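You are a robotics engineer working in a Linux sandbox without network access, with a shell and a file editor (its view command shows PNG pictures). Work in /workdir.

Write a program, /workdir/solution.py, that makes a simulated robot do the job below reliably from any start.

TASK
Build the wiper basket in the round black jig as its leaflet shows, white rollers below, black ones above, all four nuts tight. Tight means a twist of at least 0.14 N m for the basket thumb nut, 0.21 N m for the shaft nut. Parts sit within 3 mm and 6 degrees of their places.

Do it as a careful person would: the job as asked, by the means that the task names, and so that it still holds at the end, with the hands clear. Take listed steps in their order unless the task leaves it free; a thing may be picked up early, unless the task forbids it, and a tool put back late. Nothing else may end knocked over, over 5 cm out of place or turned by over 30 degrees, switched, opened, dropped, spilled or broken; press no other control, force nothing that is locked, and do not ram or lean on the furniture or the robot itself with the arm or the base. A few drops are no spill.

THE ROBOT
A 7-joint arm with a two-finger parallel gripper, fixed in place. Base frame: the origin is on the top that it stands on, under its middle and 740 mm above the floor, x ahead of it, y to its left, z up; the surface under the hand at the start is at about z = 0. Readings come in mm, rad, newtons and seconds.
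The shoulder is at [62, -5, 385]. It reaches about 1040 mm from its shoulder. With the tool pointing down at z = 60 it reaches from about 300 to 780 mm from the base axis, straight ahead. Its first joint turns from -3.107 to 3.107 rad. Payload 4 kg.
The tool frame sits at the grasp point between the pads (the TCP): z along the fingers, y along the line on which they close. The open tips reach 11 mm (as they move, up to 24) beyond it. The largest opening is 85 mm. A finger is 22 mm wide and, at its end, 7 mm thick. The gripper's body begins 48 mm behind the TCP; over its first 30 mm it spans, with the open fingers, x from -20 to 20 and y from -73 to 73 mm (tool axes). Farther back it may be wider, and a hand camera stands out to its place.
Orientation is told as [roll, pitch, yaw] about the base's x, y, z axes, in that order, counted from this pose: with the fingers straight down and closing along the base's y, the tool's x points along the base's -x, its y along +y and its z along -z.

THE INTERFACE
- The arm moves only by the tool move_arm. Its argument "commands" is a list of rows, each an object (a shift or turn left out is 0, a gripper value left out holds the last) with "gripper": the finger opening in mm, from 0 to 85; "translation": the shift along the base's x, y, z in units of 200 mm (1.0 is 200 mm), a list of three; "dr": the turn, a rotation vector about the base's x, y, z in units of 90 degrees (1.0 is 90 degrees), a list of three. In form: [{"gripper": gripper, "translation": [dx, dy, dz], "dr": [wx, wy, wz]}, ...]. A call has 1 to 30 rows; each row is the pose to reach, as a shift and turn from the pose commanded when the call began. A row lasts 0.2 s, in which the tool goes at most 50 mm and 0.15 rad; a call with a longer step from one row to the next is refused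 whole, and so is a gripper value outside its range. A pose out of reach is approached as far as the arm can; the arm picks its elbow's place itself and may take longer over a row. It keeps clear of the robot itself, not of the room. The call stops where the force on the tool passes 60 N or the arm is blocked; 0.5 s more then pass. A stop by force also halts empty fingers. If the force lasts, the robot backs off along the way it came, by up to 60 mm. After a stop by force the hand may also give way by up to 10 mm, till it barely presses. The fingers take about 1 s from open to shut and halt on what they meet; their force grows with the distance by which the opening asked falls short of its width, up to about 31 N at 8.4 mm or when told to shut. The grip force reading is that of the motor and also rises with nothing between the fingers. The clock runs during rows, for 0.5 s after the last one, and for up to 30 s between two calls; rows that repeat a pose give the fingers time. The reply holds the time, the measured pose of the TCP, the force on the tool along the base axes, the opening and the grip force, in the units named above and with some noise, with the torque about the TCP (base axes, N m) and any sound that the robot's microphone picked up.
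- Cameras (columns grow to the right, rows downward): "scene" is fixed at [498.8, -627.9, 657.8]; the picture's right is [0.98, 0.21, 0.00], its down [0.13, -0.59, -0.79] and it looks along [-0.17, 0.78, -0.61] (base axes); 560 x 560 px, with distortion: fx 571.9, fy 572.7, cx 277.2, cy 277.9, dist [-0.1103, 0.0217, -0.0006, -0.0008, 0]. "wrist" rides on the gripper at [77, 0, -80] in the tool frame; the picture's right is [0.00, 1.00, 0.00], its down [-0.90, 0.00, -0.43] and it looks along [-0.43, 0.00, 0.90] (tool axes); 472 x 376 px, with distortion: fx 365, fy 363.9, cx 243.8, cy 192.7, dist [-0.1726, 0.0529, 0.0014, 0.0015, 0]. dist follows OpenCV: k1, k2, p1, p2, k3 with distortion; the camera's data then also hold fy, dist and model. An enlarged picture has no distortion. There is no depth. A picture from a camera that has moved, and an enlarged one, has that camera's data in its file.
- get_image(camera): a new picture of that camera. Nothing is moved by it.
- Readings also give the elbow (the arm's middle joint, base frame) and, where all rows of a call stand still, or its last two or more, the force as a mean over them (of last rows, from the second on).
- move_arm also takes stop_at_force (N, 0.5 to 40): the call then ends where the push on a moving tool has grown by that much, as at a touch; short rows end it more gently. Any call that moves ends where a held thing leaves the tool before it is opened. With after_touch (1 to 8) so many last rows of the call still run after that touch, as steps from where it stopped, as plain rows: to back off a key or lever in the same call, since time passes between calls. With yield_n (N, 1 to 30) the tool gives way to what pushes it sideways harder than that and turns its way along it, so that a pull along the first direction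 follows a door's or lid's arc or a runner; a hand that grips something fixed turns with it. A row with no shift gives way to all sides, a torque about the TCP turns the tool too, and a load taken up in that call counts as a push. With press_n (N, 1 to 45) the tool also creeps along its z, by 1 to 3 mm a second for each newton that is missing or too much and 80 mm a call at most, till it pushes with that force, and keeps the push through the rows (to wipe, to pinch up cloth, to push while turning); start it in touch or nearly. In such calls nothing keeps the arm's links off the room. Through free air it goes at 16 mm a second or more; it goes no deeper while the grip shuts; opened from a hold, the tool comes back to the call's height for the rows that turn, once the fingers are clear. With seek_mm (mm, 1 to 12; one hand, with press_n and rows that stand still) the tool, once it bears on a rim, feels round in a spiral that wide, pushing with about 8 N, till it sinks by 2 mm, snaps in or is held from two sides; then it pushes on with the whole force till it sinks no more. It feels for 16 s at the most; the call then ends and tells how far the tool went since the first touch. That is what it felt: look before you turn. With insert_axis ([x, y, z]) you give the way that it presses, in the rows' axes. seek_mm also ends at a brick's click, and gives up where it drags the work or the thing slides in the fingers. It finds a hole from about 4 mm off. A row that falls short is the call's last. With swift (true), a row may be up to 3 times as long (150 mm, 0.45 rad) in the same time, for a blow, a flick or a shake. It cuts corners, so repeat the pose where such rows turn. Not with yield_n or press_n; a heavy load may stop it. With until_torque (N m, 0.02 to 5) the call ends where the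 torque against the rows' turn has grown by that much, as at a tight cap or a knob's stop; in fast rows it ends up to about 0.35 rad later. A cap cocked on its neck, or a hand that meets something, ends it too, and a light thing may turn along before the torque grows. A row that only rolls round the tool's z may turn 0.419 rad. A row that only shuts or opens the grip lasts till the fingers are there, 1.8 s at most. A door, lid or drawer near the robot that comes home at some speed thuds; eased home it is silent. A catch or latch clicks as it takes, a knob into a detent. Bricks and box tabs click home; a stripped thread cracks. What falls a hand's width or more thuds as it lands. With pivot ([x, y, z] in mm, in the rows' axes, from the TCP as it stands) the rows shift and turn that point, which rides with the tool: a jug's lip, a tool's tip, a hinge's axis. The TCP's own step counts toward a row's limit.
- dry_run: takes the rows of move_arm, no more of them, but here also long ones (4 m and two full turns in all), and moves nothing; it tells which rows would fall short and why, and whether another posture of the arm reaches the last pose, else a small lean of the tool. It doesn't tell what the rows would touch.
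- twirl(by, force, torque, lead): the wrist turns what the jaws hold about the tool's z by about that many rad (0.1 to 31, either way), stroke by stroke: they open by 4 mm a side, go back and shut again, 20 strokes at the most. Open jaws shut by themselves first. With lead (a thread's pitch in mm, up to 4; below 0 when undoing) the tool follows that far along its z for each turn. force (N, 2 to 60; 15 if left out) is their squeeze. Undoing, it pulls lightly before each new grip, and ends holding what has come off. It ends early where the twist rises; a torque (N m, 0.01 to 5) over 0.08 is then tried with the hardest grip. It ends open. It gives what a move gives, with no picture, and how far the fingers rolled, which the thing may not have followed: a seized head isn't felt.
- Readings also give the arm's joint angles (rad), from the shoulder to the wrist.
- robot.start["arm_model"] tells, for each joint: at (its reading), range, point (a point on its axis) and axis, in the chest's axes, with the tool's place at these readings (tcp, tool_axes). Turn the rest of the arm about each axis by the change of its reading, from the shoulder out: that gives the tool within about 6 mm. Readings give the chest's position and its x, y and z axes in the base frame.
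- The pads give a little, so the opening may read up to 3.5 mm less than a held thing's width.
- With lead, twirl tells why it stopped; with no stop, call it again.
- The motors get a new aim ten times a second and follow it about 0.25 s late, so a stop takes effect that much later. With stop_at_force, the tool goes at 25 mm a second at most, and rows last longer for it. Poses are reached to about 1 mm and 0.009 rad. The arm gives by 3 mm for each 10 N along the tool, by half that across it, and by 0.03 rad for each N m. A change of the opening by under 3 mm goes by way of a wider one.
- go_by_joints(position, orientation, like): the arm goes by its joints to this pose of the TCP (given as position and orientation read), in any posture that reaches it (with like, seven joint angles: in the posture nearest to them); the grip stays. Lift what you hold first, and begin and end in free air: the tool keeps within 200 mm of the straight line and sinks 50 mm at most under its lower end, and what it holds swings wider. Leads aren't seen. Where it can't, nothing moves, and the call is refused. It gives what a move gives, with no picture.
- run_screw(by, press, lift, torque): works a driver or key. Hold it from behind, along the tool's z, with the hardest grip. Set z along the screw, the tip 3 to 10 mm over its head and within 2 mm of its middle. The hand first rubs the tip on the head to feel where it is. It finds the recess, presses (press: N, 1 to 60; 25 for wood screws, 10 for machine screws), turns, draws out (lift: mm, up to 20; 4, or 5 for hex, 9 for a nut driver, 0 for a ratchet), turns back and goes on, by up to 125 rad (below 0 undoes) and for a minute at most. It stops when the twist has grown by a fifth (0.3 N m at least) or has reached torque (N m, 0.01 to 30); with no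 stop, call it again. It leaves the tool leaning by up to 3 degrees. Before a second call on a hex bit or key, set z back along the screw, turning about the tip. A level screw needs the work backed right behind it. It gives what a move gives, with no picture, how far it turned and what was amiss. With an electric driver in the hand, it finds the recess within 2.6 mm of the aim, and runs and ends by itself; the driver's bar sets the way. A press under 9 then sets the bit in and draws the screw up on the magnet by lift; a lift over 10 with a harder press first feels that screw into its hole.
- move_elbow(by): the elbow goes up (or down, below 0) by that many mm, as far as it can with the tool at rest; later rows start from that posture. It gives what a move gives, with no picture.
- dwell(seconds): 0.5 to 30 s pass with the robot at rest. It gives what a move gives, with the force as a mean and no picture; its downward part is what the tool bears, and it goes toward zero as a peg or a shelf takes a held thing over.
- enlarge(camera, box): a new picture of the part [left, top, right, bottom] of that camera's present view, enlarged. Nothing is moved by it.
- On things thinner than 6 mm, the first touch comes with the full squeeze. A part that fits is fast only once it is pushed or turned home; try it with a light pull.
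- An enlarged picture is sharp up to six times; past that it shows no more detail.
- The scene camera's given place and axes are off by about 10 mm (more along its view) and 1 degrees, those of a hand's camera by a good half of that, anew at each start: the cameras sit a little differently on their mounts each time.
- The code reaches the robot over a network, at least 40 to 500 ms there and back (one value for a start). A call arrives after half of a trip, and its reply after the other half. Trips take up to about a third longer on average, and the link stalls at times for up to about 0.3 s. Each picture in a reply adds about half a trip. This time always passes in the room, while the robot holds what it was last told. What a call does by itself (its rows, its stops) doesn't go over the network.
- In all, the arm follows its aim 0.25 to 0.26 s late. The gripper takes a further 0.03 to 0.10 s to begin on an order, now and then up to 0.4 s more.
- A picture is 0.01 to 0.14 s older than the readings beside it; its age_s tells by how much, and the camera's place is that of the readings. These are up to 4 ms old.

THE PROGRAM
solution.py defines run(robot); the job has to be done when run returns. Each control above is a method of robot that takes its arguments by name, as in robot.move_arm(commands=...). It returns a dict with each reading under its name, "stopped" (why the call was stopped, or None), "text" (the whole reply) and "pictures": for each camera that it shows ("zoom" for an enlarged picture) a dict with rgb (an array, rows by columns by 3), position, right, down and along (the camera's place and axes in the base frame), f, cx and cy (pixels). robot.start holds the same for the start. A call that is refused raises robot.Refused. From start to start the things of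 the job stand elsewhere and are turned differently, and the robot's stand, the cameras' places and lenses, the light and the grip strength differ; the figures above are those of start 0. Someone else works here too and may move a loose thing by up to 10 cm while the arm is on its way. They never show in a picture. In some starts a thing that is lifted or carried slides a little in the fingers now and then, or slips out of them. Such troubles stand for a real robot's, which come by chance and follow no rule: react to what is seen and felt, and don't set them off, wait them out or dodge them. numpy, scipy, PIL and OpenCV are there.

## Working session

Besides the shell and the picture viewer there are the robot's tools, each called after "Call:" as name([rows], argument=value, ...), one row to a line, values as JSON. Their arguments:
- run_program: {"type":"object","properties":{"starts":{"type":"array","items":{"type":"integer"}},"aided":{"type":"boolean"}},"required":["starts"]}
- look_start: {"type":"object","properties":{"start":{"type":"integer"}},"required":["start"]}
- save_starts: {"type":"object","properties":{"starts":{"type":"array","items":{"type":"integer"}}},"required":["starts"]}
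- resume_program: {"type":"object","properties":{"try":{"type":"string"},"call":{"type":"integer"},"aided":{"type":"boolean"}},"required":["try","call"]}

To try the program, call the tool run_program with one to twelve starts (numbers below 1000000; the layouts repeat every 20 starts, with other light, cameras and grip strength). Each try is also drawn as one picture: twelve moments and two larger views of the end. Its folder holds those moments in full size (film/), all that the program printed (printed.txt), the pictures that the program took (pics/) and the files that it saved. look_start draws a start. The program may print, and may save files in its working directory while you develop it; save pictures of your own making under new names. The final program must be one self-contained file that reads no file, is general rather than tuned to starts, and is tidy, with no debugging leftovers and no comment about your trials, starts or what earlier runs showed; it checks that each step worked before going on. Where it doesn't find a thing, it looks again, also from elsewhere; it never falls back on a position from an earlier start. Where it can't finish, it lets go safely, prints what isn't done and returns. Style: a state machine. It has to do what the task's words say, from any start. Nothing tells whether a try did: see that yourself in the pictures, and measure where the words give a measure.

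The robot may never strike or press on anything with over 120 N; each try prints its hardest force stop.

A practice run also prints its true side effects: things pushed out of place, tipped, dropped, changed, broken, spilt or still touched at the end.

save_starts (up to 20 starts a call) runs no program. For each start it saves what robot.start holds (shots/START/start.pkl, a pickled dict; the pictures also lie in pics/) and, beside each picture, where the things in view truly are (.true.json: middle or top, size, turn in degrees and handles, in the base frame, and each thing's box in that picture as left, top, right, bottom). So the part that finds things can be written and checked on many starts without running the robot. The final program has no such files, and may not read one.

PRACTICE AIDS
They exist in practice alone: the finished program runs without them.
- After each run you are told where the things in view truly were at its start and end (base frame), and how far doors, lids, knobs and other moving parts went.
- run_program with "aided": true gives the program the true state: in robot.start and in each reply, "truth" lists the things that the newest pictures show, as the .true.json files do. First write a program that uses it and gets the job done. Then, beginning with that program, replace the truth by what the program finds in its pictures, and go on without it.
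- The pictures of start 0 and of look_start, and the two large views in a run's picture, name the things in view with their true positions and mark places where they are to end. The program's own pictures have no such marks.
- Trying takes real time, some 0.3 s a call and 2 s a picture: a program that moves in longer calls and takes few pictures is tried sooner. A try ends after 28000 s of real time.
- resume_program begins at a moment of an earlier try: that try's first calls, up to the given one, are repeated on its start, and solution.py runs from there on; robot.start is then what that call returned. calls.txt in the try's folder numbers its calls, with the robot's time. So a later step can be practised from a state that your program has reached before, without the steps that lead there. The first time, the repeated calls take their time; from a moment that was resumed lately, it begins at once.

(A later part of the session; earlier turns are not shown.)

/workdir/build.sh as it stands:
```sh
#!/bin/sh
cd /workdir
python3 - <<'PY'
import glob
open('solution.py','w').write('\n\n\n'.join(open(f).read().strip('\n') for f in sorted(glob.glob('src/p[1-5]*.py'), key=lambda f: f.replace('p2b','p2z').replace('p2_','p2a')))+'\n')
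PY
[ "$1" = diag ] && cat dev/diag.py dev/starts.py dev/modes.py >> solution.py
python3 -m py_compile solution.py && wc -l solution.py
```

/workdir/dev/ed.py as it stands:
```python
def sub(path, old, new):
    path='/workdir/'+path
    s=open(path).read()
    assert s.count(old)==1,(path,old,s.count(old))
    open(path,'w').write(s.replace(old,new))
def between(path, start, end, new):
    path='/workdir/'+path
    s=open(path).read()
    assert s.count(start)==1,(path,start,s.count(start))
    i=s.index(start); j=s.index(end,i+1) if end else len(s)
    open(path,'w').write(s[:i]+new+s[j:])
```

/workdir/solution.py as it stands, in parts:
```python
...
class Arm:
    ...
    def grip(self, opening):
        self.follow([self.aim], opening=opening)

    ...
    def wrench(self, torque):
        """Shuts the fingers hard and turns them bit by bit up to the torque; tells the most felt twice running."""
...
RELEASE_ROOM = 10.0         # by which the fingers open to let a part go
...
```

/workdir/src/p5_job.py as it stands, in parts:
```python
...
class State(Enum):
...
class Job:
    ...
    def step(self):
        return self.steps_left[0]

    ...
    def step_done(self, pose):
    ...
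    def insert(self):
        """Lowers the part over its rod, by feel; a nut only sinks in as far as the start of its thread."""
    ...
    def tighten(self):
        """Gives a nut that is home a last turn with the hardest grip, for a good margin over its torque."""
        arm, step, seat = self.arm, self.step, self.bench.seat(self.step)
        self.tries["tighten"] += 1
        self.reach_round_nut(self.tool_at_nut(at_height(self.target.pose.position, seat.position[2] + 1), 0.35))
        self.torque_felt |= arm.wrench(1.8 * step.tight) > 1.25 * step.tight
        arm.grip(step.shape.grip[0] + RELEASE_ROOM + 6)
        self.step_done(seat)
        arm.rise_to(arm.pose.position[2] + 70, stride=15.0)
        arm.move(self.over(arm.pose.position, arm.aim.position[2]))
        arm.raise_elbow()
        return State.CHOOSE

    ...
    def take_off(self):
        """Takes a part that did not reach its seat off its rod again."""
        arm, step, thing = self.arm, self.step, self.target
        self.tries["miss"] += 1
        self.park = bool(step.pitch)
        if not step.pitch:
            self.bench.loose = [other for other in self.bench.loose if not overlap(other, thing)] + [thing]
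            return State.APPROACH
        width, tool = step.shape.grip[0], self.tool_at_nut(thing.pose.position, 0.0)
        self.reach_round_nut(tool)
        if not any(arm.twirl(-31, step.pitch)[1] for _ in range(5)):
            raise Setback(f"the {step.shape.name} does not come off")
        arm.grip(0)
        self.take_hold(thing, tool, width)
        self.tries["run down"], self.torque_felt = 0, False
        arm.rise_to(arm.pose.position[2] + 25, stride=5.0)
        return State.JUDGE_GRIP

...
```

View /workdir/pics/a.png

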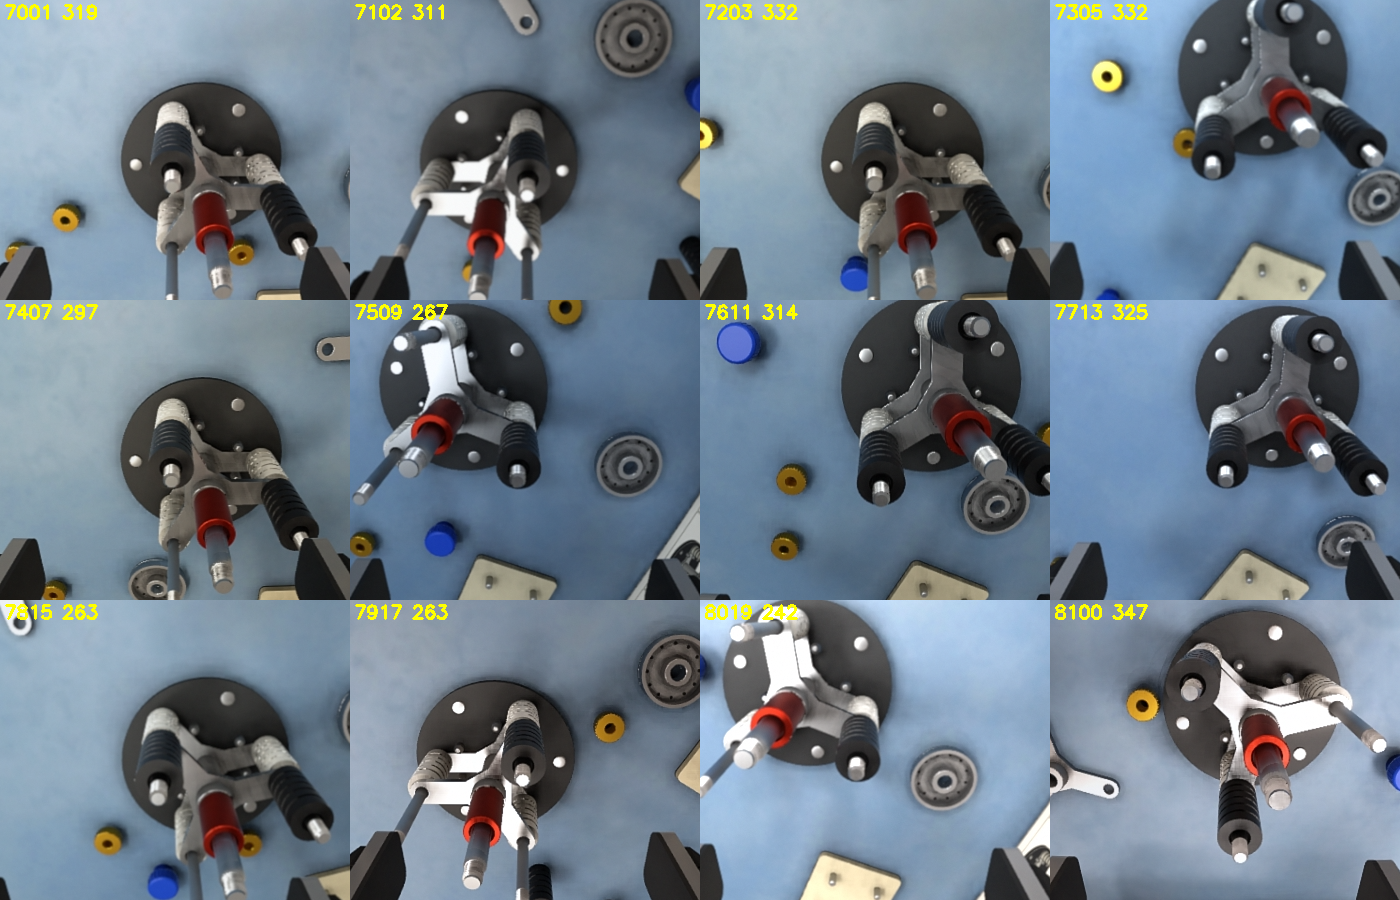

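```bash
cd /workdir && cp solution.py dev/solution_038.py && rm -rf src_bak_038 && cp -r src src_bak_038 && python3 - <<'EOF'
import sys; sys.path.insert(0,'dev')
from ed import *
sub('src/p5_job.py','''        self.torque_felt |= arm.wrench(1.8 * step.tight) > 1.25 * step.tight
        arm.grip(step.shape.grip[0] + RELEASE_ROOM + 6)
        self.step_done(seat)
''','''        torque = arm.wrench(1.8 * step.tight)
        print(f"the {step.shape.name} has stood {torque:.2f} N m; {step.tight} N m is asked")
        self.torque_felt = torque > 1.2 * step.tight
        arm.grip(step.shape.grip[0] + RELEASE_ROOM + 6)
        if not self.torque_felt:
            return State.CONFIRM
        self.step_done(seat)
''')
sub('src/p5_job.py','''        self.tries["run down"], self.torque_felt = 0, False
''','''        self.tries["run down"], self.tries["tighten"], self.torque_felt = 0, 0, False
''')
EOF
./build.sh; awk 'length>120' solution.py | wc -l; grep -nE "open\(|pickle|truth|import os|start [0-9]|trial|debug|TODO" solution.py; python3 - <<'EOF'
import ast,re
s=open('/workdir/solution.py').read(); t=ast.parse(s)
names=[n.name for n in ast.walk(t) if isinstance(n,(ast.FunctionDef,ast.ClassDef))]
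names+=[x.id for n in t.body if isinstance(n,ast.Assign) for tg in n.targets for x in ast.walk(tg) if isinstance(x,ast.Name)]
names+=[a.asname or a.name for n in t.body if isinstance(n,(ast.Import,ast.ImportFrom)) for a in n.names]
print('used once only:',[n for n in names if len(re.findall(r'\b'+n+r'\b',s))<2])
EOF
sed -n 40,420p solution.py
```

```text
1823 solution.py
0
used once only: ['__matmul__', 'locate_jig', 'choose', 'approach', 'judge_grip', 'align', 'insert', 'run_down', 'confirm', 'take_off', 'recover', 'give_up', 'withdraw']


def turn_vector(matrix):
    return Rotation.from_matrix(matrix).as_rotvec()


def at_height(point, z):
    return np.array([point[0], point[1], z], float)


def level_distance(a, b):
    return float(np.hypot(a[0] - b[0], a[1] - b[1]))


@dataclass
class Pose:
    position: np.ndarray
    axes: np.ndarray = field(default_factory=lambda: np.eye(3))

    def __matmul__(self, other):
        return Pose(self.position + self.axes @ other.position, self.axes @ other.axes)

    def inverse(self):
        return Pose(-self.position @ self.axes, self.axes.T)

    def apply(self, points):
        return np.asarray(points, float) @ self.axes.T + self.position

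    def local(self, points):
        return (np.asarray(points, float) - self.position) @ self.axes

    def shifted(self, shift):
        return Pose(self.position + shift, self.axes)

    def raised_to(self, z):
        return Pose(at_height(self.position, z), self.axes)

    def nudged(self, change):
        """Shifted by change[:3] and turned about its own origin by change[3:6]."""
        return Pose(self.position + change[:3], turn(change[3:6]) @ self.axes)

    @property
    def yaw(self):
        return bearing(self.axes[:, 0])

    @property
    def lean(self):
        """Angle of its z axis from straight up."""
        return float(np.arccos(np.clip(self.axes[2, 2], -1, 1)))


def angle_between(one, other):
    return np.linalg.norm(turn_vector(one.axes @ other.axes.T))


def standing(position, yaw=0.0):
    return Pose(np.array(position, float), turn(UP * yaw))


# ---------------------------------------------------------------- the kit

ROD_CIRCLE = 48.0
ARM_HALF_WIDTH = 9.0
PLATE = 5.0
ROD_TOP = 128.0
SHAFT_TOP = 155.0
JIG_TOP = 8.0
JIG_RADIUS = 68.0
MIDDLE = (0.0, 0.0)
RODS = [tuple(ROD_CIRCLE * heading(k * THIRD)[:2]) for k in range(3)]


@dataclass(eq=False)
class Shape:
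    """A part in its own frame: the origin is the middle of its foot, z runs up its axis."""
    name: str
    colour: str
    cylinders: list                              # x, y, bottom, top, radius
    rings: list = field(default_factory=list)    # x, y, z, radius, +1 on a top face or -1 on a bottom face
    grip: tuple = (0, 0)                         # width between the pads, height of the fingertips
    leans: tuple = (0.0,)                        # angles from upright at which it can be set down
    tipped: tuple = ()                           # further ones at which it may land
    star: bool = False                           # has the three-armed plate, one arm along x

    @property
    def height(self):
        return max(c[3] for c in self.cylinders)

    @property
    def radius(self):
        return ROD_CIRCLE + ARM_HALF_WIDTH if self.star else max(c[4] for c in self.cylinders)


def tube(name, colour, length, radius, mouth):
    return Shape(name, colour, [(0, 0, 0, length, radius)], [(0, 0, length, mouth, 1), (0, 0, 0, mouth, -1)],
                 grip=(2 * radius, length - 17), leans=(0.0, LYING))


WHITE_ROLLER = tube("white roller", "white", 50, 12, 5.7)
BLACK_ROLLER = tube("black roller", "black", 50, 12, 5.7)
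SPACER = tube("spacer tube", "red", 39, 11, 7.0)
TUBES = (WHITE_ROLLER, BLACK_ROLLER, SPACER)
THUMB_NUT = Shape("thumb nut", "brass", [(0, 0, 5.4, 15.7, 11.85), (0, 0, 0, 5.4, 7.5)],
                  [(0, 0, 16, 4.5, 1), (0, 0, 0, 4.5, -1)], grip=(24, 4), leans=(0.0, LYING, np.pi), tipped=(0.84,))
SHAFT_NUT = Shape("shaft nut", "blue", [(0, 0, 12, 25.3, 14), (0, 0, 0, 12, 10)], [(0, 0, 0, 5.5, -1)],
                  grip=(28, 13), leans=(0.0, LYING, np.pi), tipped=(1.25,))
DISH = Shape("spreader dish", "steel", [(0, 0, 2, 12.3, 28.9)],
             [(0, 0, 12.3, 25.8, 1), (0, 0, 14, 10.7, 1), (0, 0, 14, 6.6, 1), (0, 0, 0, 6.6, -1)], grip=(58, 4))
SPIDER = Shape("spider", "steel", [(0, 0, PLATE, 17, 12.3)],
               [(0, 0, 17, 6.7, 1)] + [(x, y, PLATE, 4.7, 1) for x, y in RODS], grip=(24, 6.5), star=True)
CAGE = Shape("rod cage", "steel",
             [(0, 0, PLATE, 56.5, 9), (0, 0, 56.5, 143, 6), (0, 0, 143, SHAFT_TOP - 0.8, 4.8)]
             + [(x, y, PLATE, ROD_TOP - 0.8, 3.9) for x, y in RODS], grip=(12, 116), star=True)
JIG_SCREWS = [tuple(55.2 * heading((k + 0.5) * THIRD)[:2]) for k in range(3)]
JIG_PINS = [tuple(31.9 * heading(k * THIRD + side * 0.442)[:2]) for k in range(3) for side in (-1, 1)]
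JIG = Shape("jig", "black", [(0, 0, 0, JIG_TOP, JIG_RADIUS)],
            [(x, y, 9.3, 5.4, 1) for x, y in JIG_SCREWS] + [(x, y, 18, 2.0, 1) for x, y in JIG_PINS])
KIT = (CAGE, SPIDER, DISH, *TUBES, THUMB_NUT, SHAFT_NUT)


@dataclass(eq=False)
class Thing:
    shape: Shape
    pose: Pose
    score: float = 1.0

    @property
    def middle(self):
        return self.pose.apply(UP * self.shape.height / 2)

    @property
    def surface(self):
        return self.pose.apply(SURFACE[self.shape])

    @property
    def upright(self):
        return self.pose.lean < 0.3


def star_outline():
    """Points round the three-armed plate, and the outward normals there."""
    along = np.arange(18.0, ROD_CIRCLE, 2.5)
    tip = heading(np.linspace(-np.pi / 2, np.pi / 2, 12))
    points = [ROD_CIRCLE * heading(0.0) + ARM_HALF_WIDTH * tip]
    normals = [tip]
    for side in (-1.0, 1.0):
        points.append(along[:, None] * heading(0.0) + [0, side * ARM_HALF_WIDTH, 0])
        normals.append(np.tile([0, side, 0], (len(along), 1)))
    points, normals = np.vstack(points), np.vstack(normals)
    thirds = [turn(UP * k * THIRD).T for k in range(3)]
    return np.vstack([points @ t for t in thirds]), np.vstack([normals @ t for t in thirds])


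STAR_POINTS, STAR_NORMALS = star_outline()


def hidden_by(shape, points, eye, swell):
    """Which points the shape, grown by swell, hides from the eye (all in the shape's frame)."""
    hidden = np.zeros(len(points), bool)
    ray = eye - points
    rise = np.where(np.abs(ray[:, 2]) < 1e-6, 1e-6, ray[:, 2])
    run = np.maximum((ray[:, :2] ** 2).sum(1), 1e-9)
    for x, y, bottom, top, radius in shape.cylinders:
        ends = np.sort([(bottom - swell - points[:, 2]) / rise, (top + swell - points[:, 2]) / rise], axis=0)
        first, last = np.maximum(ends[0], 0), np.minimum(ends[1], 1)
        offset = points[:, :2] - [x, y]
        nearest = np.clip(-(offset * ray[:, :2]).sum(1) / run, first, last)
        gap = np.linalg.norm(offset + nearest[:, None] * ray[:, :2], axis=1)
        hidden |= (first < last) & (gap < radius + swell)
    if shape.star:
        share = (PLATE / 2 - points[:, 2]) / rise
        crossing = points[:, :2] + share[:, None] * ray[:, :2]
        for rod in np.array(RODS):
            nearest = np.clip(crossing @ rod / ROD_CIRCLE ** 2, 0, 1)[:, None] * rod
            hidden |= (share > 0) & (np.linalg.norm(crossing - nearest, axis=1) < ARM_HALF_WIDTH + 2 * swell)
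    return hidden


def outline(shape, eye):
    """Points on the shape's edges that the eye sees, and the edges' directions (all in the shape's frame)."""
    points, tangents = [], []

    def ring(x, y, z, radius, face_seen, wall_seen):
        out = heading(np.linspace(0, 2 * np.pi, int(np.clip(4 * radius, 14, 110)), endpoint=False))
        rim = np.array([x, y, z]) + radius * out
        seen = np.full(len(rim), face_seen) | (wall_seen & (((eye - rim) * out).sum(1) > 0))
        points.append(rim[seen])
        tangents.append(np.cross(UP, out)[seen])

    for x, y, bottom, top, radius in shape.cylinders:
        ring(x, y, top, radius, eye[2] > top, True)
        ring(x, y, bottom, radius, eye[2] < bottom, True)
        distance = level_distance(eye, (x, y))
        if distance > 1.3 * radius:
            heights = np.linspace(bottom + 1, top - 1, int(np.clip((top - bottom) / 2.5, 2, 20)))
            for side in (-1, 1):
                out = heading(bearing(eye - [x, y, 0]) + side * np.arccos(radius / distance))
                points.append(np.array([x, y, 0]) + radius * out + heights[:, None] * UP)
                tangents.append(np.tile(UP, (len(heights), 1)))
    points, tangents = [np.vstack(points)], [np.vstack(tangents)]
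    for x, y, z, radius, face in shape.rings:
        ring(x, y, z, radius, face * (eye[2] - z) > 0, False)
    if shape.star:
        points.append(STAR_POINTS + UP * (PLATE if eye[2] > 0 else 0))
        tangents.append(np.cross(UP, STAR_NORMALS))
    points, tangents = np.vstack(points), np.vstack(tangents)
    seen = ~hidden_by(shape, points, eye, -0.5)
    return points[seen], tangents[seen]


def surface_points(shape, spacing=4.0):
    """Points spread over the shape's outside, in its own frame."""
    points = []
    for x, y, bottom, top, radius in shape.cylinders:
        heights = np.linspace(bottom, top, int((top - bottom) / spacing) + 2)
        circles = [(radius, z) for z in heights]
        circles += [(r, z) for r in np.arange(radius - spacing, 0, -spacing) for z in (bottom, top)]
        for r, z in circles:
            angles = np.linspace(0, 2 * np.pi, int(2 * np.pi * r / spacing) + 4, endpoint=False)
            points.append(np.array([x, y, z]) + r * heading(angles))
    if shape.star:
        points += [STAR_POINTS, STAR_POINTS + UP * PLATE, STAR_POINTS - 6 * STAR_NORMALS + UP * PLATE]
    return np.vstack(points)


SURFACE = {shape: surface_points(shape) for shape in [*KIT, JIG]}


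@cache
def resting(shape, lean):
    """The shape's pose when it leans toward x and rests on z = 0 with its middle over the origin."""
    axes = turn([0, lean, 0])
    lowest = (SURFACE[shape] @ axes.T)[:, 2].min() if lean else 0.0
    return Pose(np.array([-np.sin(lean) * shape.height / 2, 0, -lowest]), axes)


@dataclass(eq=False)
class Step:
    """A step of the leaflet; heights count from the cage's foot."""
    shape: Shape
    place: tuple            # x and y in the cage's frame
    seat: float             # where the part's foot belongs
    gates: tuple            # the tops of the pins or rods that it has to slip over
    pitch: float = 0.0      # of a nut's thread
    tight: float = 0.0      # N m at which a nut counts as tight


LEAFLET = ([Step(CAGE, MIDDLE, 0, (10,))]
           + [Step(WHITE_ROLLER, rod, 5, (ROD_TOP,)) for rod in RODS]
           + [Step(SPIDER, MIDDLE, 56.5, (SHAFT_TOP, ROD_TOP)), Step(SPACER, MIDDLE, 73.5, (SHAFT_TOP,))]
           + [Step(BLACK_ROLLER, rod, 61.5, (ROD_TOP,)) for rod in RODS]
           + [Step(SPIDER, MIDDLE, 112.5, (SHAFT_TOP, ROD_TOP))]
           + [Step(THUMB_NUT, rod, 117.5, (ROD_TOP,), pitch=1.25, tight=0.14) for rod in RODS]
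           + [Step(DISH, MIDDLE, 129.5, (SHAFT_TOP,)),
              Step(SHAFT_NUT, MIDDLE, 143.5, (SHAFT_TOP,), pitch=1.5, tight=0.21)])


# ---------------------------------------------------------------- the hand

TOOL_DOWN = np.diag([-1.0, 1.0, -1.0])
FULLY_OPEN = 85.0
PALM = 48.0


def finger_reach(opening):
    """How far beyond the TCP the fingertips lie."""
    return 24.0 - 13.0 * (max(opening - 10.0, 0.0) / 75.0) ** 2


def hand_boxes(opening):
    """The hand as boxes (low corner, high corner) in the tool frame; the first four are the fingers."""
    half, tip = opening / 2, finger_reach(opening)
    paired = [((-11, half, tip - 38), (11, half + 7.5, tip)),
              ((-11, half + 5, tip - 48), (11, half + 15, tip - 10)),
              ((-19, half + 3, tip - 62), (19, half + 27, tip - 38)),
              ((-19, 12, -PALM), (19, min(73, half + 42), tip - 56))]
    boxes = []
    for low, high in paired:
        boxes += [(low, high), ((low[0], -high[1], low[2]), (high[0], -low[1], high[2]))]
    boxes += [((-20, -73, -78), (20, 73, -PALM)),
              ((-40, -62, -100), (40, 62, -78)),
              ((-46, -46, -330), (46, 46, -100)),
              ((40, -18, -118), (102, 18, -72)),
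              ((-68, -18, -140), (-40, 18, -90)),
              ((40, -48, -185), (88, 48, -135))]
    return np.array(boxes, float)


def box_points(low, high, spacing):
    """A lattice of points that fills the box."""
    lines = [np.linspace(a, b, int((b - a) / spacing) + 2) for a, b in zip(low, high)]
    return np.stack(np.meshgrid(*lines), -1).reshape(-1, 3)


def hand_points(opening):
    return np.vstack([box_points(low, high, 30) for low, high in hand_boxes(opening)])


def pad_point(opening):
    """The point between the pads, near their tips, at which things are held (tool frame)."""
    return UP * (finger_reach(opening) - 8)


def hand_gap(tool, opening, points, ample):
    """How near the points come to the hand, up to ample; below 0 if one is inside it."""
    boxes, local = hand_boxes(opening), tool.local(points)
    local = local[((local > boxes[:, 0].min(0) - ample) & (local < boxes[:, 1].max(0) + ample)).all(1)]
    gap = ample
    for low, high in boxes:
        beyond = np.maximum(low - local, local - high)
        beyond = beyond[beyond.max(1) < gap]
        gap = (np.linalg.norm(np.maximum(beyond, 0), axis=1) + np.minimum(beyond.max(1), 0)).min(initial=gap)
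    return gap


# ---------------------------------------------------------------- pictures

def sample(image, pixels):
    """The image at fractional pixel positions."""
    flat = np.asarray(pixels, np.float32).reshape(-1, 2)
    padded = np.resize(flat, (-(-len(flat) // 512), 512, 2))
    values = cv2.remap(image, padded, None, cv2.INTER_LINEAR, borderMode=cv2.BORDER_REPLICATE)
    return values.reshape(-1, *image.shape[2:])[:len(flat)].reshape(*np.shape(pixels)[:-1], *image.shape[2:])


class View:
    """A picture, the camera that took it, and which of its pixels the fingers leave free."""

    def __init__(self, picture):
        self.image = cv2.GaussianBlur(np.asarray(picture["rgb"], np.float32), (0, 0), 0.7)
        axes = Rotation.from_matrix(np.array([picture["right"], picture["down"], picture["along"]]).T)
        self.camera = Pose(np.array(picture["position"], float), axes.as_matrix())
        self.focal = np.array([picture["f"], picture.get("fy", picture["f"])], float)
        self.centre = np.array([picture["cx"], picture["cy"]], float)
        self.distortion = np.array(picture.get("dist", np.zeros(5)), float)
        self.free = np.zeros(self.image.shape[:2], np.uint8)
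        self.free[3:-3, 3:-3] = 1
        self.tool = None
        self.colours = {}

    @property
    def eye(self):
        return self.camera.position

    def project(self, points):
        local = self.camera.local(points)
        flat = local[..., :2] / np.maximum(local[..., 2:], 1.0)
        flat = flat / np.maximum(np.linalg.norm(flat, axis=-1, keepdims=True) / 1.5, 1.0)
        x, y = flat[..., 0], flat[..., 1]
        k1, k2, p1, p2, k3 = self.distortion
        r2 = x * x + y * y
        gain = 1 + r2 * (k1 + r2 * (k2 + r2 * k3))
        return np.stack([x * gain + 2 * p1 * x * y + p2 * (r2 + 2 * x * x),
                         y * gain + p1 * (r2 + 2 * y * y) + 2 * p2 * x * y], -1) * self.focal + self.centre

    def rectify(self, image, grid, z):
        """The image as it falls on the grid's cells at height z, and which of these cells are in view."""
        to_camera = np.column_stack([self.camera.axes[1] * grid.step, self.camera.axes[0] * grid.step,
                                     self.camera.local(grid.point((0, 0), z))])
        lens = np.array([[self.focal[0], 0, self.centre[0]], [0, self.focal[1], self.centre[1]], [0, 0, 1]])
        maps = cv2.initUndistortRectifyMap(lens, self.distortion, np.linalg.inv(to_camera), np.eye(3),
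                                           (grid.count, grid.count), cv2.CV_32FC1)
        return cv2.remap(image, *maps, cv2.INTER_LINEAR), cv2.remap(self.free, *maps, cv2.INTER_NEAREST) > 0

    def sort_colours(self, bench_colour):
        """Sorts the pixels by colour, with the bench's known blue as the measure of the light."""
        balanced = self.image / bench_colour.astype(np.float32) * np.float32([0.86, 1.0, 1.17])
        red, green, blue = np.moveaxis(np.log(balanced + 0.05), 2, 0)
        blueness, greenness, light = blue - red, green - (red + blue) / 2, balanced.mean(2)
        bench = (blueness > 0.14) & (blueness < 0.62) & (np.abs(greenness) < 0.09)
        lit = light[bench & (light > 0.5)]
        light = light / (np.median(lit) if len(lit) > 5000 else 1.0)
        plain = (np.abs(blueness) < 0.2) & (np.abs(greenness) < 0.12)
        self.colours = {"bench": bench & (light > 0.3),
                        "white": plain & (light > 0.6),
                        "black": (np.abs(blueness) < 0.3) & (np.abs(greenness) < 0.15) & (light < 0.62),
                        "steel": plain & (light > 0.25),
                        "red": (blueness < -0.35) & (greenness < -0.15),
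                        "brass": (blueness < -0.3) & (greenness > 0.06),
                        "blue": (blueness > 0.55) & (greenness < -0.08),
                        "glare": self.image.min(2) > 225}
```

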